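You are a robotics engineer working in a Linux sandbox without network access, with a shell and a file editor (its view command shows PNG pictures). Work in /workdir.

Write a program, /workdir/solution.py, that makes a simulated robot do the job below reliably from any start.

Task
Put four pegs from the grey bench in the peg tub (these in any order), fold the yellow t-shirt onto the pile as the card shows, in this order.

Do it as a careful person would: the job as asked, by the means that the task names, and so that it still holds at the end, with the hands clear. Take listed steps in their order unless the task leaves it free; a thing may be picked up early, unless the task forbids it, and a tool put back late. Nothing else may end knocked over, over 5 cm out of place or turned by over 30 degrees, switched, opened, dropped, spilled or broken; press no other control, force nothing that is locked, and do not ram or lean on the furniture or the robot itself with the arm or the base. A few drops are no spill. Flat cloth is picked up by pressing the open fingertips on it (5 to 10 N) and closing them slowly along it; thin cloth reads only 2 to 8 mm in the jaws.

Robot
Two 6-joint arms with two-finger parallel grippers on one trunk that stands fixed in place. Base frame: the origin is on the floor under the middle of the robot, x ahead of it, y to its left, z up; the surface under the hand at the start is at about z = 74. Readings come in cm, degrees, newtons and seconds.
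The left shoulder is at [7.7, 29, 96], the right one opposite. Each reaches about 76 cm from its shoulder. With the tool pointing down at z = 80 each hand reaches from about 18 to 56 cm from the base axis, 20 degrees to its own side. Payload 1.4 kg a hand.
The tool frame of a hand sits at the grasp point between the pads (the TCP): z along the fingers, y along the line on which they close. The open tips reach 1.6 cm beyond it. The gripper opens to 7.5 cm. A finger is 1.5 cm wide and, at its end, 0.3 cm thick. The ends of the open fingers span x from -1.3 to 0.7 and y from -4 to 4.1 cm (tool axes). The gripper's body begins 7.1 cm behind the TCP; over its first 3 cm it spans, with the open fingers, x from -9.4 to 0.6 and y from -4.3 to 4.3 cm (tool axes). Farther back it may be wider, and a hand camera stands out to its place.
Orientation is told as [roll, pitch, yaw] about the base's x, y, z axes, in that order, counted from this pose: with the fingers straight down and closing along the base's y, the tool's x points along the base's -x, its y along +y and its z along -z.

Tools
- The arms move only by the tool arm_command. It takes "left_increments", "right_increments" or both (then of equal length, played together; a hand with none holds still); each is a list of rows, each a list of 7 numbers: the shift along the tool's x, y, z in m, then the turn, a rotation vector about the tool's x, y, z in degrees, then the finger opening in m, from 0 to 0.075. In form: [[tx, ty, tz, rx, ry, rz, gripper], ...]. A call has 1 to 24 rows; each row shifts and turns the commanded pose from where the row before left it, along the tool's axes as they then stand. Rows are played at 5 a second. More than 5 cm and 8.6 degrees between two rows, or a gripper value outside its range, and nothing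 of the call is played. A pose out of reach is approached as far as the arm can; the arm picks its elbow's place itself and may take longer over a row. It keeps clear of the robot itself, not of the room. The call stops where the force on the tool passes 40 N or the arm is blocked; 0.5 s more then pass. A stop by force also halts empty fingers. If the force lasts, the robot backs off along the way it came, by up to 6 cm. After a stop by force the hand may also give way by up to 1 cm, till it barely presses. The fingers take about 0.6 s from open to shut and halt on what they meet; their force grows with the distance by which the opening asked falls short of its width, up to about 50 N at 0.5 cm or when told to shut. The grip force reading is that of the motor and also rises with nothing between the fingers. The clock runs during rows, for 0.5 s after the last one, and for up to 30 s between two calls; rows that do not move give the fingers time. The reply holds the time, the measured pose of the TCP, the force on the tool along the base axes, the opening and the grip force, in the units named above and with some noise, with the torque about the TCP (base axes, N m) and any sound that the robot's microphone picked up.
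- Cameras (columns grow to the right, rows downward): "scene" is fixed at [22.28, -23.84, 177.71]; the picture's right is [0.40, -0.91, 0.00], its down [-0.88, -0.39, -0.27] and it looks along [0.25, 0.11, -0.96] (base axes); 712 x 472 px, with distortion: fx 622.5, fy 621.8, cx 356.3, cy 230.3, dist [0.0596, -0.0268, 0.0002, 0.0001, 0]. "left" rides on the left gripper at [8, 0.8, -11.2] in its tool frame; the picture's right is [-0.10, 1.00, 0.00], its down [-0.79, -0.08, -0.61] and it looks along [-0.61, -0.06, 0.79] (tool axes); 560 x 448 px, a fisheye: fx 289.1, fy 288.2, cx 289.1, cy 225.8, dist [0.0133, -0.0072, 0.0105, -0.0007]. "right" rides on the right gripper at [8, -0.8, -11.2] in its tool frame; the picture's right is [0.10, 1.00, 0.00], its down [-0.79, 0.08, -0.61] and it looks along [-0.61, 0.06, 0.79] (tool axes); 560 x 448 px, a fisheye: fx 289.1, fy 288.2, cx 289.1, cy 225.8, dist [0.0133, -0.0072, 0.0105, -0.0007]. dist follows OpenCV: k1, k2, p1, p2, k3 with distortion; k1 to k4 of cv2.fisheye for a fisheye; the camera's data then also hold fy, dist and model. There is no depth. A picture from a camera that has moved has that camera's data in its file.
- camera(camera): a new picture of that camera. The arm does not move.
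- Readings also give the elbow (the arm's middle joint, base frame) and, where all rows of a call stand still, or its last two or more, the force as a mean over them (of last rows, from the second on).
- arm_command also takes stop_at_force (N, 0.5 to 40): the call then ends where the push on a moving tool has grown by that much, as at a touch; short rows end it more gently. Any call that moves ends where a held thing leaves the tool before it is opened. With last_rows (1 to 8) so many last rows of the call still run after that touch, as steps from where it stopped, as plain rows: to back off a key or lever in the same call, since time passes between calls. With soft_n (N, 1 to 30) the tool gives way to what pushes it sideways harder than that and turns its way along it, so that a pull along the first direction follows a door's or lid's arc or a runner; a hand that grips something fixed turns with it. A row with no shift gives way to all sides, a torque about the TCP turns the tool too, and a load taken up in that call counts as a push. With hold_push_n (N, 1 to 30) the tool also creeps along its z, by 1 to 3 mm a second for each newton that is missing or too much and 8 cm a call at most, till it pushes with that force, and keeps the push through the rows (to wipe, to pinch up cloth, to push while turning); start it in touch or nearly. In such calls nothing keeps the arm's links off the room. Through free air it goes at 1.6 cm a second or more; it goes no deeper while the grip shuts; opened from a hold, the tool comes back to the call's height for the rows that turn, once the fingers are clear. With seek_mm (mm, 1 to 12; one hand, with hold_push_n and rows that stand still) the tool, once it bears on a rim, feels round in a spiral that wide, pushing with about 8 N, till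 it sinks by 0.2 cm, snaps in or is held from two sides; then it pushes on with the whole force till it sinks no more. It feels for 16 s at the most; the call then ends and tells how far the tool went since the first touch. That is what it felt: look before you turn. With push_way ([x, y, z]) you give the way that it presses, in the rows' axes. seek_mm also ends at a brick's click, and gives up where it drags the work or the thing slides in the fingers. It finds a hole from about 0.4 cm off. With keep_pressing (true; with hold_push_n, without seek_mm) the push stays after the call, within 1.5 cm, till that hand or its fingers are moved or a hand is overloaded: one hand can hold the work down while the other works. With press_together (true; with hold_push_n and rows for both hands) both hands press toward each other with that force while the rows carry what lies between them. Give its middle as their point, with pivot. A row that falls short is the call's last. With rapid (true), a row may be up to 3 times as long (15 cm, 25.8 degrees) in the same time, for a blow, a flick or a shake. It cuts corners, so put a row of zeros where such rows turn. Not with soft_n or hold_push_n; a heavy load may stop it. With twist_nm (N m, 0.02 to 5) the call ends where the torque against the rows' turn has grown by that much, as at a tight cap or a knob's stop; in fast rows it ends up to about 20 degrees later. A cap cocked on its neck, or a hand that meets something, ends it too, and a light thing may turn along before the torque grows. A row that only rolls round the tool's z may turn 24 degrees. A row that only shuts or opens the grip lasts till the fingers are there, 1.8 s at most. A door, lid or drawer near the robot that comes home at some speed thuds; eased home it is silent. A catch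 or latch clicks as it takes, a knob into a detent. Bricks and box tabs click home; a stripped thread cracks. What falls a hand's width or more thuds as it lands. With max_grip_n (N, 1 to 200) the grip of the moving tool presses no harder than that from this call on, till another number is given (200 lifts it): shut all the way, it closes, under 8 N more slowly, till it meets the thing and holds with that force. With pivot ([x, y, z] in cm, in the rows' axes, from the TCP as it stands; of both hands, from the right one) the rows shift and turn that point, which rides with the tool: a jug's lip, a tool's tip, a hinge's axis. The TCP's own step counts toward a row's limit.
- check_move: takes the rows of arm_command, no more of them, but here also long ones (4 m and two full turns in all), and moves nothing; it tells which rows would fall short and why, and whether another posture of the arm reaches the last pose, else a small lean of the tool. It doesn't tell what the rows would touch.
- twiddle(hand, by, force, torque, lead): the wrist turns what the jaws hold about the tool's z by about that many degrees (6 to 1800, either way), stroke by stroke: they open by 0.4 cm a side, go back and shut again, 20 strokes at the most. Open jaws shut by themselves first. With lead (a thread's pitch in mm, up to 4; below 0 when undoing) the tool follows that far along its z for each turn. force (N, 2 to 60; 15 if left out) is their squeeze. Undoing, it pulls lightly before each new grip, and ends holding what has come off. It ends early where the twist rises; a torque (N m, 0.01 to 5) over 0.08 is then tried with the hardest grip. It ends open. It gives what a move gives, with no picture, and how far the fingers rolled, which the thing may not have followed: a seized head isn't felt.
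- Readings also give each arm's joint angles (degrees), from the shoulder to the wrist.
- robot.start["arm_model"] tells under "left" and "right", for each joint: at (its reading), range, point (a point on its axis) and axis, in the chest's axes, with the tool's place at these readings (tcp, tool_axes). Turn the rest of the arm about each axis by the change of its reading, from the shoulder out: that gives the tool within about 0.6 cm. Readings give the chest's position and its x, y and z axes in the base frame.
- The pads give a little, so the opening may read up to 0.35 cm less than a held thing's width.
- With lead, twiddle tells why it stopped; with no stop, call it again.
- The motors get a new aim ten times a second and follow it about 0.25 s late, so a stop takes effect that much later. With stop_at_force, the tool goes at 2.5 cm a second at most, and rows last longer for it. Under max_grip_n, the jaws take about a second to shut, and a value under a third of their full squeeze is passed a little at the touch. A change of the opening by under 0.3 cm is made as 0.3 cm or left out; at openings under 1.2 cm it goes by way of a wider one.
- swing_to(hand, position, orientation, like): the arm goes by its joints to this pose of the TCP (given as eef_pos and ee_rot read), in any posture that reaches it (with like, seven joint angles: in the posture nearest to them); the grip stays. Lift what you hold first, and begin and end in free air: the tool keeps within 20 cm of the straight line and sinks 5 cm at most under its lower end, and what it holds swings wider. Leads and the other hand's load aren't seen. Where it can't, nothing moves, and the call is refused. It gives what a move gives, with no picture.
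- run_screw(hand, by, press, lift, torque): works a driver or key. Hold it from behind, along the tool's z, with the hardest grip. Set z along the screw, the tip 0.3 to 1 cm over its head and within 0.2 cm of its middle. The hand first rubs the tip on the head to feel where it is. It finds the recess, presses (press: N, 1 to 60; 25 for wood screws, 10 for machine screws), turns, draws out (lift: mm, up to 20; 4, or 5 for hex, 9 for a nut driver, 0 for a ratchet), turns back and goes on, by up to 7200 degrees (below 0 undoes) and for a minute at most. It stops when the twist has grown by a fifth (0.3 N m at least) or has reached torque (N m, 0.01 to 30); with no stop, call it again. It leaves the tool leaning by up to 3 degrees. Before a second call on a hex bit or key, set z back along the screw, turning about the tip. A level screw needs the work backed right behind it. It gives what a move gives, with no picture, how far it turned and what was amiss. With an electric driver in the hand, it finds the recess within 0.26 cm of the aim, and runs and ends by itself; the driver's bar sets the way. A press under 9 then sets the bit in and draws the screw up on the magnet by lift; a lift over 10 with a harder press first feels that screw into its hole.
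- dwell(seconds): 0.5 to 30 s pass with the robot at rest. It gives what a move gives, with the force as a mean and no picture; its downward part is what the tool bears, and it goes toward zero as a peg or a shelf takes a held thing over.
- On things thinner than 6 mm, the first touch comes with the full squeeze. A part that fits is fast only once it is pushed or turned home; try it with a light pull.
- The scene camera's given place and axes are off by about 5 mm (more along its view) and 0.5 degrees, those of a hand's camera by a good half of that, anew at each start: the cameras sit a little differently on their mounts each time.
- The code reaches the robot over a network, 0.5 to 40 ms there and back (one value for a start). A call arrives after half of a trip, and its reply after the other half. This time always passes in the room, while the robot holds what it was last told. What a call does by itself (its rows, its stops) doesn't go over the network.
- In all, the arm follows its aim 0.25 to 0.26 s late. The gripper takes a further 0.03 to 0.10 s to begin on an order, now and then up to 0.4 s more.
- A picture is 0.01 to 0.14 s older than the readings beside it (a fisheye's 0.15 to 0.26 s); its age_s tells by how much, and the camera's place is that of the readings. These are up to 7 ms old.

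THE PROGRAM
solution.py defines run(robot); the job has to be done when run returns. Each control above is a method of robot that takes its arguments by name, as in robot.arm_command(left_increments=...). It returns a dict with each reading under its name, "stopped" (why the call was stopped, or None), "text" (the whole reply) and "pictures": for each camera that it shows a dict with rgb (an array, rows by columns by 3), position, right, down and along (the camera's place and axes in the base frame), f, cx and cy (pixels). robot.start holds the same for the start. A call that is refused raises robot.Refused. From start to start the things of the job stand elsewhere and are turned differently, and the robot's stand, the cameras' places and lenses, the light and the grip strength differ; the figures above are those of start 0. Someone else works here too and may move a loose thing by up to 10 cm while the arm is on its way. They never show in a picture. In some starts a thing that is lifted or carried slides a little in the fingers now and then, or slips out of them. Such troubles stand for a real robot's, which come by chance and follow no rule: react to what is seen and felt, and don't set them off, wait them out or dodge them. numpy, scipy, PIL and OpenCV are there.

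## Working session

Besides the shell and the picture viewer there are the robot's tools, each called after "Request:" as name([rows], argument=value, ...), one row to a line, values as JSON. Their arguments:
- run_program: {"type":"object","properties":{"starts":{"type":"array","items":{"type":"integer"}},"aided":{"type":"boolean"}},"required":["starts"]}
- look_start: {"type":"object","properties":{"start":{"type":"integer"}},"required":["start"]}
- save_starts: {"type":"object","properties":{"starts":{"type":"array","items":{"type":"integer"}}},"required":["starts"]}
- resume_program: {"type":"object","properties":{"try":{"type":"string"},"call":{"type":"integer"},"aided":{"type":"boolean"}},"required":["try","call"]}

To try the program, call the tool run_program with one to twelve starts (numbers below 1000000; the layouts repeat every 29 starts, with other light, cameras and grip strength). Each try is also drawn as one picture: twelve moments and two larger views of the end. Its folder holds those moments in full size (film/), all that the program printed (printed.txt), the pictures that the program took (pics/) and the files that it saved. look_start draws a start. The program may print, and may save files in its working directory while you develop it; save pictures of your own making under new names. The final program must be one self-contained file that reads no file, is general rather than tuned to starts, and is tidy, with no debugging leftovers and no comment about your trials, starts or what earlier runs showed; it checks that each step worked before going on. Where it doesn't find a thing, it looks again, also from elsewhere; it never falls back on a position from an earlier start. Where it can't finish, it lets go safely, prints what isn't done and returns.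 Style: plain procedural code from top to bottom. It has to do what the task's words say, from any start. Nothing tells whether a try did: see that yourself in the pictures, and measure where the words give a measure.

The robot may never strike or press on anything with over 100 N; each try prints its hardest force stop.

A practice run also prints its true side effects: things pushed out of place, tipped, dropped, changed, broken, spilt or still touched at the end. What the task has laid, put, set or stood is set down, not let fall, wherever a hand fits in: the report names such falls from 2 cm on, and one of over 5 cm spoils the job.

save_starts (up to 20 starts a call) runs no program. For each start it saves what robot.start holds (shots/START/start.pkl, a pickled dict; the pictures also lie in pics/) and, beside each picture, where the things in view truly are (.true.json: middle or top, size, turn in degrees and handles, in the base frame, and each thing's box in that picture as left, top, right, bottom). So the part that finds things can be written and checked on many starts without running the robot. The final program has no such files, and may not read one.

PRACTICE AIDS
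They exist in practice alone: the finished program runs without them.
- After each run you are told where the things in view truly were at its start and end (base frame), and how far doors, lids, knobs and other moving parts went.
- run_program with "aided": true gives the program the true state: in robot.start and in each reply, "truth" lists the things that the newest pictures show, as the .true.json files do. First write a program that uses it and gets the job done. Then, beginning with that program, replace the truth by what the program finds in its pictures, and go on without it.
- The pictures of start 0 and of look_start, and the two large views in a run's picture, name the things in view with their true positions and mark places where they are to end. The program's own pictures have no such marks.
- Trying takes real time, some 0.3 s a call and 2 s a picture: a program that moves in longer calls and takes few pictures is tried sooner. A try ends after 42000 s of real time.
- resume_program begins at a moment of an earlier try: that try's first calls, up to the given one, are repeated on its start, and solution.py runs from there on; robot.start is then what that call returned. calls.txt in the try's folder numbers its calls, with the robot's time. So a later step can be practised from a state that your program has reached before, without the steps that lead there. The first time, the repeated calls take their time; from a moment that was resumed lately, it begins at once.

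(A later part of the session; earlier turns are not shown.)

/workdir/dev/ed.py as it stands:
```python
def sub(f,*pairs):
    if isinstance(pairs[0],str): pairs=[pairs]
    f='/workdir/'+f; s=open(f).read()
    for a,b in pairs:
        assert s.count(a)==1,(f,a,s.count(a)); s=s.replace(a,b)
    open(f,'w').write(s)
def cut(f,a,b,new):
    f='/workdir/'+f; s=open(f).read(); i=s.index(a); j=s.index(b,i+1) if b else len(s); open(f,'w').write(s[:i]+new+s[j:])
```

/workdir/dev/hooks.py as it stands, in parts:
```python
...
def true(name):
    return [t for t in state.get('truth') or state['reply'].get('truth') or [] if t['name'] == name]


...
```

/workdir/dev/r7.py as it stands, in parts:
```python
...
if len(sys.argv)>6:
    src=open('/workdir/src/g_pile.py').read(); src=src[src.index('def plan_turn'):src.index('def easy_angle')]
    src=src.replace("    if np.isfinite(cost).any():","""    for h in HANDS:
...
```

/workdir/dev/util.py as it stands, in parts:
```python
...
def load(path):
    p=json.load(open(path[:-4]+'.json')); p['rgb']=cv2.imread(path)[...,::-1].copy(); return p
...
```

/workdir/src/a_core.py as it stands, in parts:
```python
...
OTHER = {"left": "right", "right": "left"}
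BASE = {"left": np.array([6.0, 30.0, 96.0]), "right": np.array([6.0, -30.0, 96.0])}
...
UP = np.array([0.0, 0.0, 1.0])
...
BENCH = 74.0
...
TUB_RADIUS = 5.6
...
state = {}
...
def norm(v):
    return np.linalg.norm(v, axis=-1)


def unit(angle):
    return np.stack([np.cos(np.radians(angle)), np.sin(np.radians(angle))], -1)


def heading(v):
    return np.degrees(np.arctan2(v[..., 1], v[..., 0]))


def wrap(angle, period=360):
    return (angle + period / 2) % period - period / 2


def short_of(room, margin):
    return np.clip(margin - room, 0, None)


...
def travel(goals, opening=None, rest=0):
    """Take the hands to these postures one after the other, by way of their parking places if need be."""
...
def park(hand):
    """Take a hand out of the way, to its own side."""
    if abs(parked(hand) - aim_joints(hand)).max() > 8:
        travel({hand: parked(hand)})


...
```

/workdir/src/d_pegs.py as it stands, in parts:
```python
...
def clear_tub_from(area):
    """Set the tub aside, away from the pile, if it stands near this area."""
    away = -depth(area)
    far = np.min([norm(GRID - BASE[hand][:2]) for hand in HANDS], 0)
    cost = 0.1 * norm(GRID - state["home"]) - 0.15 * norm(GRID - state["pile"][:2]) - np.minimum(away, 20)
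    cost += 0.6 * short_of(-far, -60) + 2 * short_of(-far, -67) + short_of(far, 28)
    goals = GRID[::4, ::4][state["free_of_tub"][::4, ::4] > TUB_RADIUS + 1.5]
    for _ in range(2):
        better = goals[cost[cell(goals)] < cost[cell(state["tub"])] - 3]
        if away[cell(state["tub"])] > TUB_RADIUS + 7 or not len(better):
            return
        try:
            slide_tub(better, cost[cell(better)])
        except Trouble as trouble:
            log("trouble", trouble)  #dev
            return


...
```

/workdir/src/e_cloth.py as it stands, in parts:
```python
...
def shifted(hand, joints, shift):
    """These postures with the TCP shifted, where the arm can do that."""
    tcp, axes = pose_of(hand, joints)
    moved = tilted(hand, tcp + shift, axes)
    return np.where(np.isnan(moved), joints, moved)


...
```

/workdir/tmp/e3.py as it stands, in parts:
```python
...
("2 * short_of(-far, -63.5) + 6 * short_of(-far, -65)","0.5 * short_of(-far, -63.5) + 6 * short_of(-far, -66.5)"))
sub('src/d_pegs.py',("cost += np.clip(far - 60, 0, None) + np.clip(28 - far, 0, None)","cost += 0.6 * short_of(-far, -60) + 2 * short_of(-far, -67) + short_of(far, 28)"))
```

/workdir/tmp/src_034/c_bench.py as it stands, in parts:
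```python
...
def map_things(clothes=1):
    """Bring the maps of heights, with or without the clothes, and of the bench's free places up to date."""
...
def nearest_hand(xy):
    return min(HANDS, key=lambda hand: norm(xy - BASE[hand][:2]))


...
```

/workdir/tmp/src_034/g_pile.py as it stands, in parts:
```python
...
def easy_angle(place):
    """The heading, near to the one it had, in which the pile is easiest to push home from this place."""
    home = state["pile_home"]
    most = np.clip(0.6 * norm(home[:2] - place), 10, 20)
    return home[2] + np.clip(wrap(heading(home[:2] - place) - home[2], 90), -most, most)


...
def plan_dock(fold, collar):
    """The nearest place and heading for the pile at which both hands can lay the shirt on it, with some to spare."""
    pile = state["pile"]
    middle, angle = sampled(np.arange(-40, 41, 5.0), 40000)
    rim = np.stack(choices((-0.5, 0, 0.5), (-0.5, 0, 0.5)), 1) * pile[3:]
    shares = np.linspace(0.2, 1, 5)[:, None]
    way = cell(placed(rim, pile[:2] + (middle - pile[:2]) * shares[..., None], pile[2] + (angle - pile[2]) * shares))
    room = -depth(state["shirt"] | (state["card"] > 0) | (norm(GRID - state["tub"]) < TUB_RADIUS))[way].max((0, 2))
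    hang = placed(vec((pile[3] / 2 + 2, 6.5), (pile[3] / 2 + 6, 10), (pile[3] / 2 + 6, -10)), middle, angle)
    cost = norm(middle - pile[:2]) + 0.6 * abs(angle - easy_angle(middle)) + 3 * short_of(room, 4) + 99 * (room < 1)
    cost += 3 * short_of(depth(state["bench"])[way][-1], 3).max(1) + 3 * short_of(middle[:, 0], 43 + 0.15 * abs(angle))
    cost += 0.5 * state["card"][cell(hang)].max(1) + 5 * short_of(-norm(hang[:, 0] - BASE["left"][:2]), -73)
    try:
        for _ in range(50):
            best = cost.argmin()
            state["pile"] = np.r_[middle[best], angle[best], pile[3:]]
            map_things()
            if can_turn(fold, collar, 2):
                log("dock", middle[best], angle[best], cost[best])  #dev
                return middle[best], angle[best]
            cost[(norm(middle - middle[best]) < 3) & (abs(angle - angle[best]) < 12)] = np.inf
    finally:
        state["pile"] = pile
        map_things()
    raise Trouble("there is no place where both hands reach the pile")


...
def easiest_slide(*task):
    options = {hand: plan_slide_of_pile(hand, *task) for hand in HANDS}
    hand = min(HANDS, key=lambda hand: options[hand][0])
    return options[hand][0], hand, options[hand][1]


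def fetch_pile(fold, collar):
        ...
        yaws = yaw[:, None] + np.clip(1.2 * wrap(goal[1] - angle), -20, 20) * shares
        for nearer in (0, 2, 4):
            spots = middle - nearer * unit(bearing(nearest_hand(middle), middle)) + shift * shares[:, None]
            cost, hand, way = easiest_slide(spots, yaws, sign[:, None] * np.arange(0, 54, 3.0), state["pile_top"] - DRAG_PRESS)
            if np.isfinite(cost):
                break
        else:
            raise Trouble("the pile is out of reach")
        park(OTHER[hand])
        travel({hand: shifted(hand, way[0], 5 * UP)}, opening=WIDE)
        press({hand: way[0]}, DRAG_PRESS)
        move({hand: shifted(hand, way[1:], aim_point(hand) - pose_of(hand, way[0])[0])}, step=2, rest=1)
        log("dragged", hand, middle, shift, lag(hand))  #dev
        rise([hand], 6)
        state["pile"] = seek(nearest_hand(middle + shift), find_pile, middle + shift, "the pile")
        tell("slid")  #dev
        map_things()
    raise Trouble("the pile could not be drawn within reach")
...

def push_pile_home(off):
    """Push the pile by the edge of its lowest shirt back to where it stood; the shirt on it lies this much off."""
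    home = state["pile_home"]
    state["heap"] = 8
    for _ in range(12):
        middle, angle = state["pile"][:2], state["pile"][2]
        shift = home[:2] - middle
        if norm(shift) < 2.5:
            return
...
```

```bash
cd /workdir && cat dev/r4.py dev/r5.py dev/fake.py dev/off.py dev/m35.py dev/maps.py dev/cl.py
```

```text
from maps import *
import off
QUIET[0]=1
def slide(goals,costs):
    room = np.minimum(state["free_of_tub"], -depth(state["shirt"]))[cell(np.linspace(state["tub"], goals, 12, axis=1))]
    clear = room.min(1) > min(room[0, 0], TUB_RADIUS + 1) - 1
    options = [(costs[k] + 0.1 * far, hand, goals[k]) for k in np.flatnonzero(clear) for hand in HANDS for far in [max(norm(place - BASE[hand][:2]) for place in (goals[k], state["tub"]))] if far < 71]
    for _, hand, goal in sorted(options, key=lambda option: option[0])[:40]:
        if plan_slide(hand, goal) is not None: state['tub']=goal; map_things(); return
    raise Trouble('no way')
off.slide_tub=slide
def prep(k):
    layout(k); state['pile_home']=state['pile'].copy()
    state['spread']=hem,collar=plan_spread(); clear_tub_from(work_area(hem,collar)); state['heap']=0; map_things(); return hem,collar
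if __name__=='__main__':
  np.set_printoptions(precision=1,suppress=True,linewidth=200)
  for k in map(int,sys.argv[1:]):
    hem,collar=prep(k)
    m,tr=plan_hem_lay(); P=hold_points(m,tr,26)
    print(k,hem,collar,state['tub'])
    for h in HANDS:
        for mg in (0.3,-.7):
            J=postures(h,P[h],0*P[h][:,0]+wrap(tr,180),mg); print(h,mg,P[h][-1],norm(P[h][-1,:2]-BASE[h][:2]).round(),np.isnan(J[:,0])*1)
    draw=np.clip(max(24.5-(hem+38.4*unit(collar))[0], LENGTH-4-brink_from(hem,collar)),0,9)
    fold=hem+(20-draw)*unit(collar); state['shirt']=covered(placed(rect(22,19)+(11,0),fold,collar)); print('fold',fold)
    for a in (-20,0,20,40):
        print(a); 
        for x in range(62,30,-4): print(x,''.join('#' if plan_turn(fold,collar,BENCH,np.r_[x,y,a,21,17.3]) else '.' for y in range(-4,-42,-4)))
from r4 import *
np.set_printoptions(precision=1,suppress=True,linewidth=200)
class Done(Exception): pass
OUT=[]
def nop(*a,**k): pass
for n in ('park','travel','move','press','rise','tell'): setattr(off,n,nop)
off.lag=lambda h:np.zeros(3)
rl=off.log
def lg(*a):
    global last
    if a[0]=='dragged': last=state['pile']+np.r_[a[3]*.9,0,0,0]; last[2]+=np.clip(wrap(G[1]-last[2]),-16,16); OUT.append('D'+a[1][0])
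    if a[0]=='pushed':
        OUT.append(f'P{a[1][0]}{a[3]:.0f}:{norm(a[4][:2]):.0f}')
        n=unit(a[3]-a[4][2]/2); s=a[4][:2]; a[4][:2]=(s@n)*n+(s-(s@n)*n)*R.uniform(0.45,1)+R.normal(0,.5,2); a[4][2]+=R.normal(0,.3*norm(s))
    if a[0]=='dock': G[:]=a[1],a[2]; OUT.append(f'dock{a[1].round()}{a[2]}')
R=np.random.default_rng(1); G=[0,0]; off.log=lg
off.seek=lambda *a:last
def ss():
    state['shirt']=covered(placed(rect(22,18),state['pile'][:2],state['pile'][2])); return state['pile'].copy()
off.see_stack=ss
for k in map(int,sys.argv[1:]):
    t=time.time(); OUT[:]=[k]
    try:
        hem,collar=prep(k); m,tr=plan_hem_lay(); P=hold_points(m,tr,26)
        OUT+=[hem.round(),state['tub'].round(),'lay',gap({h:postures(h,P[h],0*P[h][:,0]+wrap(tr,180),-.7) for h in HANDS}).min().round(),'home',state['pile'][:3].round()]
        draw=np.clip(max(24.5-(hem+38.4*unit(collar))[0], LENGTH-4-brink_from(hem,collar)),0,9)
        fold=hem+(20-draw)*unit(collar); state['shirt']=covered(placed(rect(22,19)+(11,0),fold,collar))
        f=f'/workdir/tmp/dock{k}.pkl'
        if not os.path.exists(f): fetch_pile(fold,collar); pickle.dump(state['pile'],open(f,'wb'))
        OUT+=["|"]
        for rep in range(6):
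            state['pile']=pickle.load(open(f,'rb')); ss(); n=len(OUT)
            try: push_pile_home(np.zeros(5)); OUT[n:]=[len(OUT)-n,(state['pile']-state['pile_home'])[:3].round().astype(int)]
            except Trouble: OUT+=['FAIL',(state['pile']-state['pile_home'])[:3].round()]
    except Trouble as e: OUT+=[e,state['pile'][:3].round()]
    print(*OUT,round(time.time()-t),flush=True)
"""Dry run of solution.py against a kinematic stand-in with a painted bench, to catch coding errors."""
import sys,os,pickle,importlib.util,numpy as np,cv2
sys.path.insert(0,'/workdir/dev')
import util
from scipy.spatial.transform import Rotation as Rot
spec=importlib.util.spec_from_file_location('sol','/workdir/solution.py'); S=importlib.util.module_from_spec(spec); spec.loader.exec_module(S)
D=np.diag([-1.,1,-1]); G=S.GRID
HALF=[(0,15.5),(27,15.5),(26,19),(34,24),(41,15.5),(44,5),(42,0)]; TEE=np.array(HALF+[(a,-b) for a,b in HALF[-2::-1]],float)
def poly(im,P,col):
    r,c=S.cell(P); cv2.fillPoly(im,[np.stack([c,r],1)],col)
def rect(a,b): return np.array([[a,b],[a,-b],[-a,-b],[-a,b]])/2
class Fake:
    class Refused(Exception): pass
    def __init__(s,i):
        s.start=pickle.load(open(f'/workdir/shots/{i}/start.pkl','rb')); T=util.truth(i); s.start['truth']=T; s.r=dict(s.start); s.t=0
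        s.P={h:[np.array(s.r[h+'_eef_pos']),Rot.from_euler('xyz',s.r[h+'_ee_rot'],degrees=True).as_matrix()@D] for h in S.HANDS}
        s.mount={h:((s.start['pictures'][h]['position']-p)@R,R.T@S.frame_of(s.start['pictures'][h])) for h,(p,R) in s.P.items()}
        s.bench,s.card,s.pile,c=pickle.load(open(f'/workdir/tmp/map{i}.pkl','rb'))
        s.pegs=[[np.array(t['centre'][:2]),t['yaw']] for t in T if t['name']=='peg']; s.tub=np.array([t for t in T if t['name']=='peg tub'][0]['centre'][:2])
        s.shirt=S.placed(np.array([[10,2],[4,10],[-8,8],[-10,-5],[2,-11.]]),c,0); s.held={}; s.from_={}; s.mask=None; s.on=None; s.n=0; s.print=None
        p=s.start['pictures']['left']; u,v=np.meshgrid(np.arange(560),np.arange(448)); s.rays={}
        for h in S.HANDS:
            p=s.start['pictures'][h]; a=(u-p['cx'])/p['f']; b=(v-p['cy'])/p['fy']; d=np.hypot(a,b)+1e-9; t=d.copy()
            for _ in range(4): t=d/np.polyval([*p['dist'][::-1],1],t*t)
            s.rays[h]=np.stack([np.sin(t)*a/d,np.sin(t)*b/d,np.cos(t)],-1)
    def reply(s):
        for h,(p,R) in s.P.items():
            q=p.copy(); q[2]=max(q[2],(77.5 if S.norm(p[:2]-s.pile[0])<10 else 74)+S.tip_drop(R,3.5))
            if len(s.held)==2:
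                d=p-s.P[S.OTHER[h]][0]; q-=d/S.norm(d)*max(0,S.norm(d)-s.span)*0.4
            s.r[h+'_eef_pos']=list(map(float,q.round(2))); s.r[h+'_ee_rot']=list(map(float,Rot.from_matrix(R@D).as_euler('xyz',degrees=True)))
        s.r['time']=round(s.t,1); s.r['text']=''; s.r['stopped']=None; return dict(s.r)
    def arm_command(s,**k):
        let=[]; took=[]
        for h in S.HANDS:
            rows=k.get(h+'_increments')
            if rows is None: continue
            assert 1<=len(rows)<=24; m=3 if k.get('rapid') else 1
            for r in rows:
                assert np.linalg.norm(r[:3])<=0.05*m and np.linalg.norm(r[3:6])<=8.6*m and 0<=r[6]<=0.075,r
                p,R=s.P[h]; s.P[h]=[p+R@np.array(r[:3])*100,R@Rot.from_rotvec(r[3:6],degrees=True).as_matrix()]
                q,Q=s.P[h]
                if max(p[2],q[2])<80.5 and S.norm(p[:2]-s.pile[0])<(13 if s.on else 6) and r[6]>0.07 and q[2]<p[2]+.5:
                    s.pile=[s.pile[0]+0.9*(q-p)[:2],s.pile[1]+0.8*S.wrap(S.heading(Q[:,1])-S.heading(R[:,1]))]
            p=s.P[h][0]; n=len(rows)
            if r[6]==0 and h not in s.held and p[2]<81 and s.r[h+'_width']>0:
                near=[k for k,g in enumerate(s.pegs) if S.norm(g[0]-p[:2])<3]
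                if near: s.pegs.pop(near[0]); s.held[h]=('peg',1.6)
                elif S.norm(s.tub-p[:2])<7: s.held[h]=('tub',.3,s.tub-p[:2])
                else: s.held[h]=('cloth',.3); s.span=25 if s.n>=3 else 44; s.from_[h]=p[:2].copy()
            if r[6]>0 and h in s.held:
                what=s.held.pop(h)
                if what[0]=='tub': s.tub=p[:2]+what[2]
                if what[0]=='cloth': let.append(p[:2]); took.append(s.from_[h])
            s.r[h+'_width']=s.held[h][1] if h in s.held else r[6]*100
            if len(rows)>5: s.way=s.P[h][0][:2]-s.last if hasattr(s,'last') else np.array([1.,0]); s.last=s.P[h][0][:2]
        if let and s.mask is not None:
            a,b=np.mean(took,0),np.mean(let,0)
            if S.norm(b-s.pile[0])<12 and len(let)==2: s.on=(0.8,-0.5); s.mask[:]=False
            else:
                u=(b-a)/S.norm(b-a); m=(a+b)/2+u*((1.2 if a[0]>52 else -0.5) if len(let)==1 else 0); d=(G-m)@u
                part=s.mask&(d<0)&(abs((G-a)@np.array([-u[1],u[0]]))<17)
                s.mask=S.closed((s.mask&~part)|part[S.cell(G-2*d[...,None]*u)],1)
        elif let:
            s.n+=1+(s.n==1); m=np.mean(let,0); a=S.heading(-s.way); s.print=None
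            if len(let)==2: a=S.heading(let[0]-let[1])+90; a+=180*((S.unit(a)[0]>0)==(s.n>3))
            s.shirt=S.placed({1:np.array([[-2,0],[20,6],[46,0],[20,-6.]]),3:np.array([[-2,23],[4,15.5],[34,15.5],[34,-15.5],[4,-15.5],[-2,-23.]])}.get(s.n,TEE-(1.5,0)),m,a)
            if 0: s.print=S.placed(rect(3,10)+(11,0),m,a)
            if s.n>3 and len(let)==2:
                im=np.zeros(G.shape[:2],np.uint8); poly(im,s.shirt,1); s.mask=im>0
            if s.n>3 and abs(S.unit(a)[0])<.5: s.shirt=S.placed(rect(22,31)+(9.5,0),m,a)
        s.t+=n*0.2+0.5; return s.reply()
    def camera(s,camera):
        h=camera.replace('scene','left'); p,R=s.P[h]; pos=p+R@s.mount[h][0]; F=R@s.mount[h][1]; w=s.rays[h]@F.T; out=None
        for z in (74,75,76.2,77.5,79):
            im=np.zeros(G.shape[:2]+(3,),np.uint8)
            if z==74:
                im[:]=(130,105,90); im[s.bench]=125; im[s.card>0]=215
                if s.mask is None: poly(im,s.shirt,(190,150,50))
                else: im[s.mask]=(190,150,50)
                if s.print is not None: poly(im,s.print,(70,90,150))
            if z==75:
                for c,a in s.pegs: poly(im,S.placed(rect(7.4,1.6),c,a),(190,155,120))
            if z==76.2: im[S.norm(G-s.tub)<5.6]=(160,35,30)
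            if z==77.5: poly(im,S.placed(rect(22,18),*s.pile[:2]),(60,115,90)); poly(im,S.placed(rect(6,6)-(4,0),*s.pile[:2]),(200,200,200))
            if z==79 and s.on: poly(im,S.placed(rect(22,18)+s.on,*s.pile[:2]),(190,150,50))
            P=pos+w*((z-pos[2])/np.minimum(w[...,2],-1e-3))[...,None]
            v=cv2.remap(im,((75-P[...,1])*4).astype(np.float32),((100-P[...,0])*4).astype(np.float32),cv2.INTER_NEAREST)
            out=v if out is None else np.where(v.any(-1)[...,None],v,out)
        return {'pictures':{h:dict(s.start['pictures'][h],rgb=out,position=pos,right=F[:,0],down=F[:,1],along=F[:,2])},'truth':s.start['truth']}
    def dwell(s,seconds): s.t+=seconds; return s.reply()
if __name__=='__main__':
    i=sys.argv[1]; os.makedirs(f'/workdir/tmp/f{i}',exist_ok=True); os.chdir(f'/workdir/tmp/f{i}'); open('log.txt','w')
    f=Fake(int(i)); S.run(f); print(i,round(f.t))
"""offline access to src/*"""
import sys,glob,pickle,time,types; sys.path.insert(0,'/workdir/dev')
import util
for f in sorted(glob.glob('/workdir/src/*.py')): exec(compile(open(f).read(),f,'exec'))
QUIET=[0]
def log(*a):
    if not QUIET[0]: print(*[np.round(x, 1).tolist() if isinstance(x, (np.ndarray, np.floating, float)) else x for x in a])
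def boot(st): wake(types.SimpleNamespace(start=pickle.load(open(f'/workdir/shots/{st%29}/start.pkl','rb'))))
def views10(st):
    import an10
    boot(st); V,pegs=an10.load(st); out=[]
    for h,tag,cam,rj,aj,oj in V:
        if tag=='quick': continue
        place,frame=state['mount'][h]; axes=frame_of(cam)@frame.T
        out.append(dict(cam,hand=h,tag=tag,motors=solve(h,cam['position']-axes@place,axes,limited=False),hidden=SHUT_FINGERS,other=oj))
    return out,pegs
def show(colours): return np.clip(np.exp(colours)*130,0,255).astype(np.uint8)
def px(xy):
    r,c=cell(np.asarray(xy,float)[...,:2]); return np.stack([c,r],-1).astype(np.int32)
def save(ims,n,name='s',scale=1):
    im=util.grid(ims,n)
    if scale!=1: im=cv2.resize(im,None,fx=scale,fy=scale,interpolation=cv2.INTER_AREA)
    cv2.imwrite(f'/workdir/tmp/{name}.png',im[...,::-1])
import zlib,os,re
def load_run(run,st):
    """views of a run with pictures, state offsets set from log"""
    d=f'/workdir/runs/{run}_start{st}'; boot(st)
    V=pickle.load(open(d+'/views.pkl','rb')); F=sorted((f for f in glob.glob(d+'/pics/*.png') if not os.path.basename(f).startswith('000')),key=lambda f:int(os.path.basename(f).split('_')[0]))
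    assert len(V)==len(F),(len(V),len(F))
    import json
    for h in HANDS:
        p=json.load(open(d+f'/pics/000_{h}.json')); p={k:np.array(v) if isinstance(v,list) else v for k,v in p.items()}
    F=[f for v,f in zip(V,F) if v]; V=[v for v in V if v]
    for v,f in zip(V,F): v['rgb']=cv2.imread(f)[...,::-1].copy(); v['call']=int(os.path.basename(f).split('_')[0])-1
    m=re.search(r'(\d+):.*calibrated \d+ \S+ (\[.*?\]) (\[.*?\])',open(d+'/log.txt').read())
    if m:
        x=np.array(eval(m[2])).reshape(2,9)
        for h,e in zip(HANDS,x): state['offsets'][h],state['skew'][h]=e[:6],e[6:]
        state['pile_top']=eval(m[3])[2]; state['cal_call']=int(m[1])
    for h in HANDS:
        S=[v for v in V[:14] if v['hand']==h]
        if S: learn_tint(S)
    return V
def load_ck(run,st,name='known'):
    boot(st); saved=pickle.loads(zlib.decompress(open(f'/workdir/runs/{run}_start{st}/ck_{name}.pkl','rb').read()))
    state.update({k: v for k, v in saved.items() if k not in ('aim', 'opening', 'kept', 'truth')}); state['card']=state['card'].astype(float); map_things()
from r4 import *
ims=[]
for k in map(int,sys.argv[1:]):
    layout(k); im0=picture(k); t0=state['tub']
    hem,collar=prep(k); im=picture(k); cv2.circle(im,tuple(px(t0).tolist()),22,(255,120,120),2)
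    poly(im,placed(vec((0,-15.3),(0,15.3),(26,15.3),(33,24),(43.5,5),(43.5,-5),(33,-24),(26,-15.3)),hem,collar),(255,255,0))
    for x in range(-20,100,20): cv2.line(im,tuple(px([x,75]).tolist()),tuple(px([x,-100]).tolist()),(70,70,70),1); cv2.putText(im,str(x),tuple(px([x,-90]).tolist()),0,.6,(255,255,255),2)
    for y in range(-80,80,20): cv2.line(im,tuple(px([100,y]).tolist()),tuple(px([-25,y]).tolist()),(70,70,70),1); cv2.putText(im,str(y),tuple(px([-20,y]).tolist()),0,.6,(255,255,255),2)
    print(k,hem,collar,brink_from(hem+8*unit(collar),collar)+8,state['pile'].round(1),t0.round(),state['tub'].round())
    ims.append(im)
save(ims,3,scale=.72)
from off import *
def layout(k,name='known'):
    st=87+k
    run=[r for r in ('029','028','027') if os.path.exists(f'/workdir/runs/{r}_start{st}/ck_{name}.pkl')][0]
    load_ck(run,st,name)
    f=f'/workdir/tmp/card{k}.pkl'
    if not os.path.exists(f):
        import off
        c,q=[a.astype(np.float32) for a in pickle.load(open(f'/workdir/tmp/mos{k}.pkl','rb'))]
        real=off.mosaic; off.mosaic=lambda v,z:(c,q); old=state['bench']; learn_bench(None); off.mosaic=real
        pickle.dump((state['card'].astype(np.float16),(state['bench']|old)&(state['card']==0)),open(f,'wb'))
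    card,state['bench']=pickle.load(open(f,'rb')); state['card']=card.astype(float); state['home']=state['tub']; map_things()
def picture(k):
    im=np.zeros(GRID_X.shape+(3,),np.uint8); im[state['bench']]=110; im[state['card']>0]=220; im[state['shirt']]=(200,160,40)
    im[(state['obstacles']<0)&(state['card']==0)]=(40,140,80); im[norm(GRID-state['tub'])<TUB_RADIUS]=(200,30,30); im[on_plate(GRID)]=(30,30,90)
    for h in HANDS: im[abs(norm(GRID-BASE[h][:2])-64)<.25]=(0,255,255)
    cv2.putText(im,str(k),(120,90),0,1.6,(255,255,255),3)
    return im
def poly(im,P,col,closed=True): cv2.polylines(im,[px(P)],closed,col,3)
def rect(a,b): return np.array([[a,b],[a,-b],[-a,-b],[-a,b]])/2
if __name__=='__main__':
    ims=[]
    for k in range(29):
        layout(k); ims.append(picture(k)[30:450,60:])
    save(ims,5,scale=.52)
"""compact cloth log: cl.py run starts"""
import sys,re
for st in sys.argv[2:]:
    t=open(f'/workdir/runs/{sys.argv[1]}_start{st}/log.txt').read().split('checkpoint pegs')[-1]; out=f'== {st}'
    for l in t.split('\n'):
        m=re.match(r'(\d+):\d+/(\d+) (.*)',l)
        if not m:
            if 'Error' in l or 'Trouble:' in l: out+=' '+l[-70:]
            continue
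        s=m[3]
        if s.startswith('seen'): out+=f'\n{s.split()[1]}@{m[1]}/{m[2]} a{s.split()[3]}'
        elif not re.match('press|span|creep|STOP|lay two 40 |hem 0|Traceback|pile|carry',s): out+=' | '+re.sub(r'(\.\d)\d+',r'\1',s)[:75]
    print(out)
```

```bash
cd /workdir && python3 dev/m35.py 7 9 10 3 0 24
```

```text
7 [58.75 17.25] 157.5 46.5 [ 32.9 -40.8   0.   21.   17.7] [44. 29.] [65. 42.]
9 [65.5  2.5] 167.5 44.5 [ 41.1 -59.4  -3.8  21.1  17.6] [ 34. -13.] [66. 26.]
10 [56.25  2.25] 180.0 39.5 [ 51.3 -55.6 -14.5  20.9  17.6] [39. 18.] [66. 33.]
3 [59.25 -0.25] 187.5 38.5 [ 46.  -50.  -22.5  21.   17.6] [59. 29.] [59. 29.]
0 [64.75 -1.75] 180.0 38.0 [ 62.6 -69.6 -17.4  20.4  17.3] [61.  8.] [66. 28.]
24 [66.5   1.25] 180.0 41.0 [ 55.  -51.1 -24.8  20.9  17.6] [56. 20.] [63. 39.]
```

View /workdir/tmp/s.png

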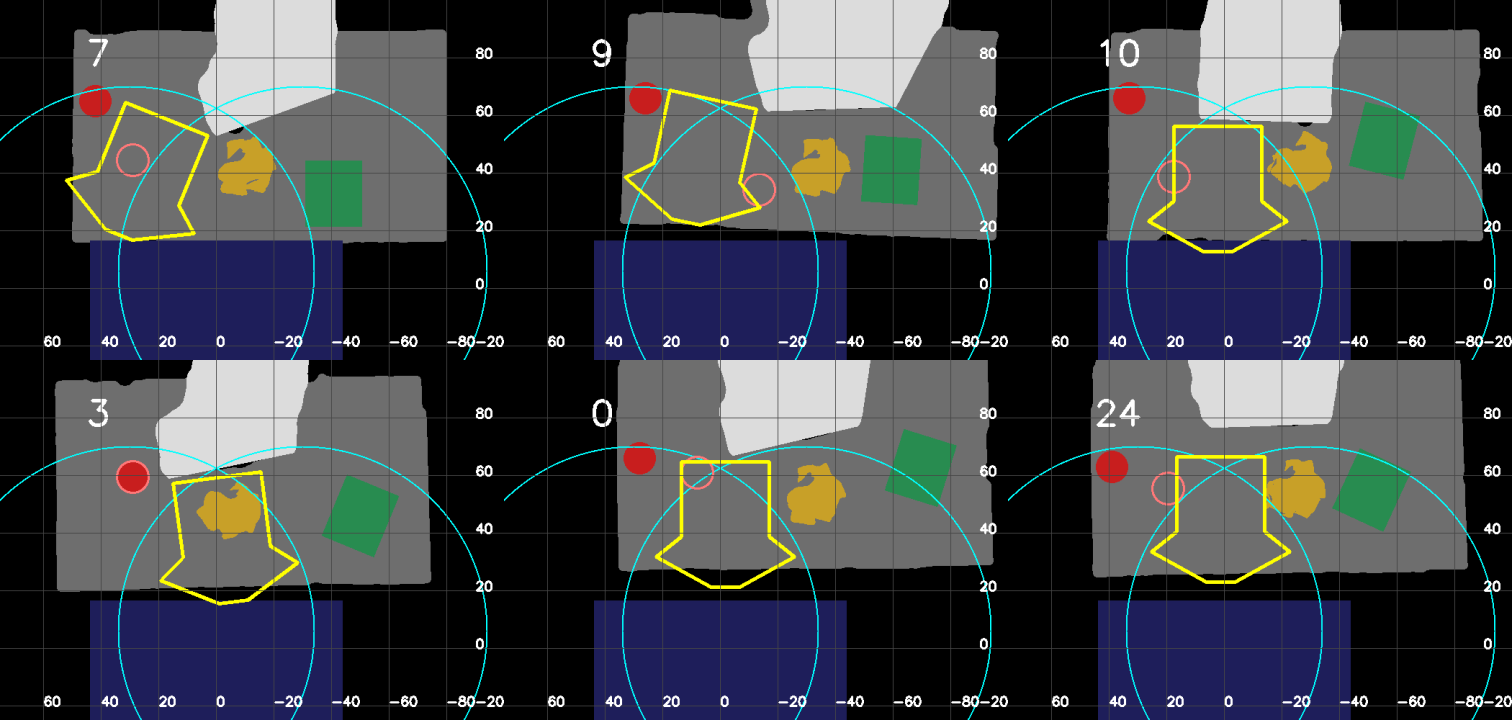

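```bash
cd /workdir && python3 dev/r4.py 9 7 2>&1 | cut -c1-200
```

```text
9 [65.5  2.5] 167.5 [66. 26.]
left 0.3 [66.4 15.6 76.3] 62.0 [0 0 0 0 0 0 0 1]
left -0.7 [66.4 15.6 76.3] 62.0 [0 0 0 0 0 0 0 1]
right 0.3 [60.7 -9.8 76.3] 58.0 [0 0 0 0 0 0 0 0]
right -0.7 [60.7 -9.8 76.3] 58.0 [0 0 0 0 0 0 0 0]
fold [46.   6.8]
-20
62 ..........
58 ###.......
54 ####......
50 ######....
46 #######...
42 ########..
38 ..........
34 ..........
0
62 ..........
58 #.........
54 ######....
50 #######...
46 #######...
42 ######....
38 ##.##.....
34 ..........
20
62 ..........
58 ..........
54 ####......
50 ####......
46 ###.......
42 ###.......
38 ..........
34 ..........
40
62 ..........
58 ..........
54 ..........
50 ..........
46 ..........
42 ..........
38 ..........
34 ..........
7 [58.8 17.2] 157.5 [65. 42.]
left 0.3 [61.9 30.  76.3] 56.0 [0 0 0 0 0 0 0 0]
left -0.7 [61.9 30.  76.3] 56.0 [0 0 0 0 0 0 0 0]
right 0.3 [51.9  6.  76.3] 58.0 [0 0 0 0 0 0 0 0]
right -0.7 [51.9  6.  76.3] 58.0 [0 0 0 0 0 0 0 0]
fold [41.4 24.4]
-20
62 ..........
58 ..........
54 ..........
50 ...###....
46 ######....
42 #####.#...
38 ..........
34 ..........
0
62 ..........
58 ..........
54 ..........
50 ..........
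46 #.........
42 #.........
38 ..........
34 ..........
20
62 ..........
58 ..........
54 ..........
50 ..........
46 ..........
42 ..........
38 ..........
34 ..........
40
62 ..........
58 ..........
54 ..........
50 ..........
46 ..........
42 ..........
38 ..........
34 ..........
```

```bash
cd /workdir && cat dev/ed.py && python3 - <<'E'
import sys; sys.path.insert(0,'dev')
from ed import *
sub('src/d_pegs.py',("""    cost += 0.6 * short_of(-far, -60) + 2 * short_of(-far, -67) + short_of(far, 28)
""","""    cost += 0.6 * short_of(-far, -60) + 2 * short_of(-far, -67) + short_of(far, 28) + 1.5 * short_of(away, TUB_RADIUS + 6)
"""))
sub('src/g_pile.py',("for _ in range(50):","for _ in range(200):"))
E
rm -f tmp/dock7.pkl tmp/dock9.pkl; (python3 dev/r5.py 7 10 & python3 dev/r5.py 9 0 3; wait) 2>&1 | cut -c1-330
```

```text
def sub(f,*pairs):
    if isinstance(pairs[0],str): pairs=[pairs]
    f='/workdir/'+f; s=open(f).read()
    for a,b in pairs:
        assert s.count(a)==1,(f,a,s.count(a)); s=s.replace(a,b)
    open(f,'w').write(s)
def cut(f,a,b,new):
    f='/workdir/'+f; s=open(f).read(); i=s.index(a); j=s.index(b,i+1) if b else len(s); open(f,'w').write(s[:i]+new+s[j:])
9 [66.  2.] [71. 26.] lay 9.0 home [ 41. -59.  -4.] dock[ 44. -28.]-5.0 Dr Dr Dr | 3 [-1  0  5] 3 [-1  1  6] 3 [0 0 8] 3 [-1  0  4] 3 [-1  0  1] 3 [-1  1  8] 7
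0 [65. -2.] [66. 28.] lay 10.0 home [ 63. -70. -17.] | 4 [  1   1 -10] 4 [ 0  0 -8] 4 [ 0  0 -8] 5 [0 0 5] Pr273:14 Pr254:14 Pr-26:9 FAIL [ -6.   7. -10.] Pr273:14 Pr261:14 Pr-20:8 FAIL [-6.  6. -2.] 5
7 [59. 17.] [71. 42.] lay 4.0 home [ 33. -41.   0.] dock[42. -2.]-10.0 Dr Dr Dr | 3 [ 0  0 -8] 3 [-1  1 -7] 3 [ 0  1 -6] 3 [ -1   0 -10] 3 [ -1   0 -11] 3 [ -1   1 -11] 12
3 [59. -0.] [59. 29.] lay 10.0 home [ 46. -50. -22.] | 2 [-2  0 10] 2 [-3  1 13] 2 [-2  0 15] 4 [ 0 -1  5] 2 [-2  0  9] 3 [-2  2 10] 3
10 [56.  2.] [66. 33.] lay 10.0 home [ 51. -56. -15.] | 2 [-2  0  9] 3 [0 0 3] 3 [ 0 -1 -1] 3 [0 0 1] 3 [ 0 -1 10] 2 [-2  0 -1] 3
```

```bash
cd /workdir && python3 - <<'E'
import sys; sys.path.insert(0,'dev')
from ed import *
cut('src/g_pile.py','def push_pile_home(off):','        park(OTHER[hand])\n        travel({hand: shifted(hand, way[0], 8 * UP)}','''def plan_push(shift, sideways):
    """Cost, hand, postures and heading of the push that takes the pile farthest along this shift, and what it does.

    The part of the shift across the pile counts so many times more.
    """
    middle, angle = state["pile"][:2], state["pile"][2]
    shares, leans = np.linspace(0, 1, 5), np.stack([np.linspace(-22, -43, 8), np.linspace(46, 60, 8)])
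    options = []
    for normal, half in zip(angle + np.arange(0, 360, 90), state["pile"][[3, 4, 3, 4]] / 2):
        slant = np.clip(wrap(heading(shift) - normal), -28, 28)
        way_on = unit(normal + slant)
        for far in (min(shift @ way_on, 14), min(shift @ way_on / 2, 7)):
            spins = np.clip(wrap(easy_angle(middle) - angle), -1.3 * far, 1.3 * far) * shares
            spots = middle + far * shares[:, None] * way_on
            spots -= half / np.cos(np.radians(slant)) * unit(normal + slant + spins)
            spots, yaws = np.vstack([spots[0] - 4 * unit(normal), spots]), normal + np.r_[0, spins]
            if far > 1.2:
                cost, hand, way = easiest_slide(spots, np.stack([yaws + 180, yaws]), leans, BENCH)
                left_over = shift - far * way_on
                cost = cost / 10 + norm(left_over) + sideways * abs(left_over @ unit(angle + 90))
                options.append((cost, hand, way, normal + spins[-1], np.r_[far * way_on, spins[-1], 0, 0]))
    return min(options, key=lambda option: option[0], default=[np.inf] * 5)


def push_pile_home(off):
    """Push the pile by the edge of its lowest shirt back to where it stood; the shirt on it lies this much off.

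    It goes sideways first, nearer to the robot, and outward last, as it cannot be reached from behind out there.
    """
    home = state["pile_home"]
    nearer = np.clip(0.5 * (norm(home[:2] - BASE[nearest_hand(home[:2])][:2]) - 50), 1, 9)
    state["heap"] = 8
    for attempt in range(14):
        shift, ahead = home[:2] - state["pile"][:2], unit(state["pile"][2])
        if norm(shift) < 2.5 + 0.1 * attempt:
            return
        map_things(clothes=0)
        plans = [plan_push(shift - nearer * ahead, 3)] if abs(np.cross(shift, ahead)) > 3 else []
        plans.append(plan_push(shift - 0.15 * nearer * unit(heading(shift)), 0))
        map_things()
        cost, hand, way, normal, step = next((plan for plan in plans if np.isfinite(plan[0])), plans[0])
        if np.isinf(cost):
            break
''')
E
sed -i 's/for rep in range(6)/for rep in range(int(os.environ.get("R",6)))/' dev/r5.py
python3 -c "import numpy;print(numpy.__version__)"; (R=10 python3 dev/r5.py 0 22 7 & R=10 python3 dev/r5.py 24 9 3; wait) 2>&1 | cut -c1-400
```

```text
2.3.5
24 [66.  1.] [63. 39.] lay 10.0 home [ 55. -51. -25.] | 3 [ 0  2 -5] 3 [0 1 9] 3 [1 0 1] 3 [-1  2 -2] 4 [  0   0 -10] 2 [-2  1  0] 3 [-2  1  2] 3 [-1  0  3] 3 [ 0 -1  6] 3 [-1  1  2] 6
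0 [65. -2.] [66. 28.] lay 10.0 home [ 63. -70. -17.] | 5 [-2  0  4] 4 [ 0  1 -7] 5 [-2  1 -5] 4 [ -1   1 -11] 4 [-1  0 -8] 4 [-1  1 -8] 4 [-1  0 -8] 5 [-2  0  5] 4 [-2  1 -3] 4 [ -1   1 -10] 8
9 [66.  2.] [71. 26.] lay 9.0 home [ 41. -59.  -4.] | 3 [-1  0 10] 3 [0 0 1] 3 [-1  0  8] 3 [-1  1  6] 3 [-1  0  7] 3 [-1  0  7] 3 [0 0 7] 3 [-1  0  2] 3 [-1 -1  1] 3 [-1  0  7] 6
22 [66.  1.] [73. 27.] lay 11.0 home [ 41. -67.  34.] | 3 [ 3  0 -1] 2 [ 1  1 -5] 2 [  1   2 -14] 2 [ 1  0 -2] 3 [  3   0 -10] Pr286:14 Pr304:14 Pr303:2 FAIL [ 5.  1. -0.] 3 [  3   0 -12] 2 [  2   1 -10] 3 [4 0 1] 2 [ 1  2 -9] 6
3 [59. -0.] [59. 29.] lay 10.0 home [ 46. -50. -22.] | 2 [-2  0 12] 4 [-1 -1  4] 2 [-3  0 11] 2 [-2 -1 12] 2 [-1  0  8] 2 [-1  0 11] 2 [-2  0  8] 2 [-2  0 15] 2 [-1 -1 15] 3 [-1  2 10] 5
7 [59. 17.] [71. 42.] lay 4.0 home [ 33. -41.   0.] | 3 [-1  0 -8] 3 [ 0  0 -9] 3 [ -1   1 -10] 3 [-1 -1 -4] 3 [ 0  1 -8] 3 [  0  -1 -12] 3 [ -1   1 -11] 3 [  0   0 -14] 3 [ 0  0 -8] 3 [-1  0 -7] 7
```

```bash
cd /workdir && python3 - <<'E'
import sys; sys.path.insert(0,'dev')
from ed import *
sub('src/g_pile.py',("np.clip(0.5 * (norm(home[:2] - BASE[nearest_hand(home[:2])][:2]) - 50), 1, 9)","np.clip(0.45 * (norm(home[:2] - BASE[nearest_hand(home[:2])][:2]) - 42), 0, 9)"),
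("""        shift, ahead = home[:2] - state["pile"][:2], unit(state["pile"][2])
""","""        shift, angle = home[:2] - state["pile"][:2], state["pile"][2]
"""),
("plan_push(shift - nearer * ahead, 3)] if abs(np.cross(shift, ahead)) > 3 else []","plan_push(shift - nearer * unit(angle), 3)] if abs(shift @ unit(angle + 90)) > 3 else []"))
E
rm -f tmp/dock*.pkl
(R=8 python3 dev/r5.py 0 1 2 3 5 6 7 8 9 10 11 12 13  > tmp/a.txt & R=8 python3 dev/r5.py 14 15 17 18 19 20 21 22 23 24 25 26 28 > tmp/b.txt; wait) 2>&1; cat tmp/a.txt tmp/b.txt | sed 's/  */ /g' | cut -c1-260
```

```text
0 [65. -2.] [66. 28.] lay 10.0 home [ 63. -70. -17.] dock[ 44. -31.]5.0 Dr Dr Dr | 5 [-2 0 4] 4 [ 0 1 -7] 5 [-2 1 -5] 4 [ -1 1 -11] 4 [-1 0 -8] 4 [-1 1 -8] 4 [-1 0 -8] 5 [-2 0 5] 9
1 [67. -1.] [73. 24.] lay 9.0 home [ 48. -72. -22.] dock[ 43. -30.]0.0 Dr Dr Dr | 4 [-2 0 13] 4 [-1 0 10] 4 [-2 -1 10] 4 [0 0 2] 5 [-1 -1 4] 4 [-1 -1 7] 4 [-2 -1 9] 4 [-2 -1 8] 8
2 [66. 0.] [66. 30.] lay 8.0 home [ 49. -62. -11.] dock[ 44. -32.]10.0 Dr Dr | 3 [-1 0 10] 3 [0 0 9] 3 [-1 1 2] 3 [-1 -1 7] 3 [ 0 0 10] 3 [ 0 -1 9] 3 [-1 1 -1] 3 [0 1 4] 5
3 [59. -0.] [59. 29.] lay 10.0 home [ 46. -50. -22.] dock[ 44. -27.]-5.0 Dr Dr | 2 [-1 0 6] 2 [-1 0 13] 2 [-2 1 12] 2 [-2 0 12] 2 [-1 0 11] 2 [-2 0 13] 2 [-2 0 12] 2 [-2 1 9] 5
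5 [68. -1.] [66. 28.] lay 10.0 home [ 48. -60. -15.] dock[ 46. -29.]5.0 Dr Dr | 3 [-1 1 10] 2 [-2 1 9] 3 [-2 0 14] 3 [-1 0 2] 3 [-3 0 9] 3 [-2 0 10] 3 [-1 -1 10] 3 [ 0 -1 6] 5
6 [65. 10.] [63. 48.] lay 9.0 home [ 53. -43. -17.] dock[ 46. -21.]-5.0 Dr | 2 [-1 -1 10] 2 [ 0 1 10] 2 [0 0 9] 3 [0 0 7] 2 [0 0 9] 2 [0 1 7] 2 [-2 1 6] 2 [-1 -1 9] 5
7 [59. 17.] [71. 42.] lay 4.0 home [ 33. -41. 0.] dock[42. -2.]-10.0 Dr Dr Dr | 3 [ 0 -1 -10] 3 [ 1 -1 -10] 3 [ 0 0 -13] 3 [ 0 0 -12] 3 [ -1 -1 -12] 3 [ 0 -1 -11] 3 [ -1 0 -12] 3 [-1 1 -9] 13
8 [66. -2.] [45. 42.] lay 10.0 home [ 46. -53. -15.] dock[ 44. -28.]0.0 Dr Dr | 2 [-2 0 11] 3 [-2 -1 10] 3 [-2 -1 11] 2 [-2 0 7] 2 [-2 0 14] 2 [-2 0 12] 2 [-2 0 14] 2 [-1 0 8] 5
9 [66. 2.] [71. 26.] lay 9.0 home [ 41. -59. -4.] dock[ 44. -28.]-5.0 Dr Dr Dr | 3 [-2 0 7] 3 [-2 -1 6] 3 [-2 1 0] 3 [-1 0 6] 3 [-2 0 2] 3 [-1 0 6] 3 [-1 0 8] 3 [-1 -1 7] 8
10 [56. 2.] [66. 33.] lay 10.0 home [ 51. -56. -15.] dock[ 42. -33.]5.0 Dr Dr | 3 [1 0 5] 3 [-1 0 4] 3 [-1 0 12] 3 [-1 -1 11] 3 [-1 0 3] 3 [-1 1 3] 3 [-1 0 5] 3 [-1 0 11] 5
11 [64. -4.] [55. 47.] lay 11.0 home [ 45. -48. 32.] dock[ 46. -32.]20.0 Dr | 1 [ 0 1 -6] 1 [ 1 1 -9] 1 [ 2 1 -10] 2 [ 3 0 -8] 1 [ 1 0 -11] 1 [ 2 2 -15] Pr292:14 Pr297:2 FAIL [ 4. -1. -6.] 1 [ 0 1 -5] 3
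12 [66. 0.] [66. 34.] lay 10.0 home [ 57. -57. -3.] dock[ 46. -32.]15.0 Dr Dr | 3 [-1 0 6] 3 [ 0 -1 7] 3 [-1 -1 15] 3 [-1 -1 13] 3 [-1 -2 10] 3 [-1 -2 9] 3 [-1 0 8] 3 [0 0 9] 5
13 [66. -0.] [64. 37.] lay 11.0 home [ 50. -49. 27.] dock[ 46. -35.]20.0 Dr | 2 [ 0 0 -4] 1 [-2 0 -7] 1 [-3 0 -7] 1 [-1 0 -8] 1 [-2 0 0] 1 [-1 0 -7] 1 [-1 0 -8] 1 [-2 0 -5] 3
14 [64. 2.] [65. 38.] lay 9.0 home [ 43. -48. 7.] dock[ 44. -30.]0.0 Dr | 1 [ 1 1 -14] 1 [ 0 0 -6] 1 [ 0 0 -7] 1 [ 0 0 -6] 1 [ 0 0 -10] 1 [ 0 1 -5] 1 [ -1 0 -11] 1 [ 0 1 -13] 4
15 [66. -1.] [61. 38.] lay 10.0 home [ 64. -57. 16.] dock[ 50. -32.]30.0 Dr Dr | 3 [-2 0 0] 3 [-2 0 -4] 3 [-1 0 7] 3 [-2 0 6] 3 [-1 0 4] 3 [-1 0 4] 3 [-1 0 3] 3 [-2 -1 8] 6
17 [65. 2.] [66. 33.] lay 10.0 home [ 55. -59. 36.] dock[ 47. -33.]20.0 Dr Dr | 3 [ -2 0 -11] 3 [ -2 1 -11] 3 [ -1 -1 -10] 3 [-1 0 -9] Pr289:14 Pr296:14 Pr303:3 Pr307:3 FAIL [-4. -6. 2.] 3 [ 0 0 -9] 3 [ -2 0 -11] 3 [ -2 0 -10] 6
18 [68. 1.] [59. 42.] lay 9.0 home [ 51. -55. -4.] dock[ 46. -30.]10.0 Dr Dr | 3 [0 0 8] 3 [ 0 0 10] 3 [ 0 -1 9] 3 [ 1 -1 9] 3 [0 0 9] 3 [ 0 1 10] 3 [0 0 7] 3 [-1 -1 10] 5
19 [64. -1.] [66. 31.] lay 10.0 home [ 44. -64. -16.] dock[ 44. -30.]0.0 Dr Dr | 4 [ 0 -1 10] 3 [0 0 6] 3 [0 0 3] 3 [-2 -1 -1] 2 [-3 1 14] 3 [-1 0 7] 3 [-2 1 17] 3 [-1 0 10] 5
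20 [67. 2.] [54. 43.] lay 9.0 home [ 53. -45. 19.] dock[ 47. -33.]25.0 Dr | 1 [-2 -1 8] 1 [-2 0 3] 1 [-2 0 4] 1 [-1 -1 3] 2 [-1 0 4] 1 [-1 -1 6] 1 [-1 0 4] 1 [-1 -1 5] 3
21 [64. -9.] [67. 16.] lay 11.0 home [ 41. -76. -29.] dock[ 43. -30.]0.0 Dr Dr Dr | 4 [-1 1 1] 4 [-1 1 8] 4 [ 0 -1 7] 4 [-1 0 8] 4 [-1 0 7] 4 [0 0 3] 4 [-1 1 6] 4 [-1 1 4] 6
22 [66. 1.] [73. 27.] lay 11.0 home [ 41. -67. 34.] dock[ 45. -32.]15.0 Dr Dr | 2 [ 2 1 -14] 3 [ 0 1 -10] 2 [ 0 2 -16] Pr286:14 Pr305:14 Pr307:2 FAIL [4. 1. 4.] 3 [-1 -1 -9] 3 [3 1 3] 2 [ 0 2 -14] 3 [ 2 0 -10] 5
23 [64. 0.] [65. 36.] lay 10.0 home [ 39. -56. 7.] dock[ 45. -25.]-10.0 Dr Dr | 2 [ -1 1 -12] 2 [ 0 1 -14] 2 [ 0 1 -6] 2 [ 0 2 -13] 2 [ -2 -1 -12] 2 [-1 1 -4] 2 [ 0 1 -6] 2 [ 0 1 -6] 5
24 [66. 1.] [63. 39.] lay 10.0 home [ 55. -51. -25.] dock[ 46. -25.]-5.0 Dr Dr | 4 [-1 0 1] 4 [-2 0 1] 4 [-1 0 2] 3 [-1 0 5] 3 [-1 -1 6] 3 [-1 1 -3] 4 [ 0 1 -4] 3 [-1 0 9] 7
25 [64. 4.] [64. 42.] lay 9.0 home [ 47. -50. 22.] dock[ 45. -23.]5.0 Dr Dr | 2 [-1 1 -5] 2 [ -1 1 -11] 2 [ 1 0 -12] 2 [-1 1 -5] 2 [-1 -1 -8] 2 [-1 1 -5] 2 [-2 0 -1] 2 [ -2 0 -13] 7
26 [67. 4.] [65. 38.] lay 9.0 home [ 52. -58. -8.] dock[ 45. -32.]10.0 Dr Dr | 3 [-1 -1 10] 3 [ 0 -1 4] 3 [-1 -1 10] 3 [ 0 0 11] 3 [-1 0 9] 3 [-1 0 9] 3 [ 0 0 11] 3 [-1 0 6] 5
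28 [67. 1.] [55. 43.] lay 10.0 home [ 47. -30. -4.] | 0 [0 0 0] 0 [0 0 0] 0 [0 0 0] 0 [0 0 0] 0 [0 0 0] 0 [0 0 0] 0 [0 0 0] 0 [0 0 0] 1
```

```bash
cd /workdir && ls runs | tail -22; for d in runs/033*; do tail -22 $d/log.txt | cut -c1-420; done; python3 - <<'E'
import json
T=json.load(open('/workdir/shots/0/pics/000_scene.true.json'))
for t in (T if isinstance(T,list) else T['things']):
    if 'shirt' in t['name']: print(t)
E
```

```text
030_start128
030_start129
030_start130
030_start133
030_start136
030_start144
031_start124
032_start124
033_start124
034_start145
034_start147
034_start150
034_start152
034_start155
034_start156
034_start157
034_start159
034_start164
034_start165
034_start169
034_start173
035_start147
134:790/544 checkpoint hem
134:790/544 dock [42.8,-30.5] 0.0 25.3
136:795/548 press [0.0,0.3,0.6,1.0,5.6]
137:796/549 press [0.0,0.3,0.8,1.0,11.0]
138:799/552 dragged right [46.2,-52.8] [-2.4,15.8] [1.1,-1.3,0.9]
142:802/556 pile [44.9,-38.5] 3.1 21.0 17.6
142:802/556 slid ('gree', [45.9, -38.7, 77.1], -88.0, None, None) ('blue', [45.9, -39.5, 75.0], -91.0, None, None) ('t-sh', [38.9, 0.5, 75.6], None, 78.4, [[47.6, -7.9, 75.9], [47.6, 8.7, 75.0], [29.0, 9.2, 74.8], [29.1, -8.2, 74.7]])
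144:805/559 press [-0.0,0.1,0.5,0.8,3.9]
145:807/562 dragged right [44.9,-38.5] [-2.7,9.7] [-0.1,-0.5,0.5]
152:813/568 pile [42.1,-30.0] 180.0 21.0 17.8
152:813/568 slid ('gree', [43.3, -30.1, 77.1], -90.0, None, None) ('blue', [43.2, -31.2, 75.0], -93.0, None, None) ('t-sh', [38.9, 0.5, 75.6], None, 78.4, [[47.6, -7.9, 75.9], [47.6, 8.7, 75.0], [29.0, 9.2, 74.8], [29.1, -8.2, 74.7]])
152:813/569 checkpoint docked
158:824/577 shifts [-0.5,0.5,0.0] [0.0,0.2,0.0]
160:826/597 press [-0.2,0.5,0.6,0.6,10.0] [-0.3,0.3,0.6,0.6,5.7]
161:827/617 shut 0.6 0.5
164:837/761 laid [0.8,0.2,0.7] [-0.1,0.2,0.3] 0.6 0.5
165:838/788 STOP None ["left hand out of reach, approached as far as the arm can: row 1 (row 1: the arm can't take that pose from this posture; short by 0.0 cm and 4.0 degrees)"] [-72.8,72.3,38.8,41.4,63.1,28.7] [-47.2,25.8,144.8,-1.7,40.8,37.4]
174:854/812 seen 7 area 368 0.3 82.1
174:854/812 stack ('gree', [43.3, -30.1, 77.1], -90.0, None, None) ('blue', [43.2, -31.2, 75.0], -93.0, None, None) ('t-sh', [42.0, -30.0, 79.8], None, 82.1, [[52.9, -38.7, 78.8], [52.6, -20.9, 78.7], [31.9, -22.0, 79.6], [33.0, -38.0, 79.9]])
174:854/812 off [-0.1,0.2,0.0,1.2,0.5]
174:854/812 checkpoint pile
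174:854/812 stack edges [[-6.2,-8.2,-8.2,-8.5,-8.5,-8.5,-8.5,-8.8,-8.8,-8.5,-8.0],[7.8,8.0,8.5,8.8,8.8,8.8,9.0,9.2,9.2,9.2,8.2]]
{'name': 'yellow t-shirt', 'centre': [53.1, -33.8, 76.2], 'corners': [[62.0, -27.2, 75.0], [43.9, -24.8, 74.5], [43.3, -39.2, 75.5], [56.7, -42.6, 75.7]], 'top_z': 80.5, 'own_corners': [[49.2, -37.7, 74.3], [53.3, -33.1, 74.2], [58.3, -38.5, 74.1], [45.1, -24.5, 74.2]], 'lies_open': 0.22, 'neck': [56.2, -29.0, 74.2], 'box': [418, 201, 541, 330]}
```

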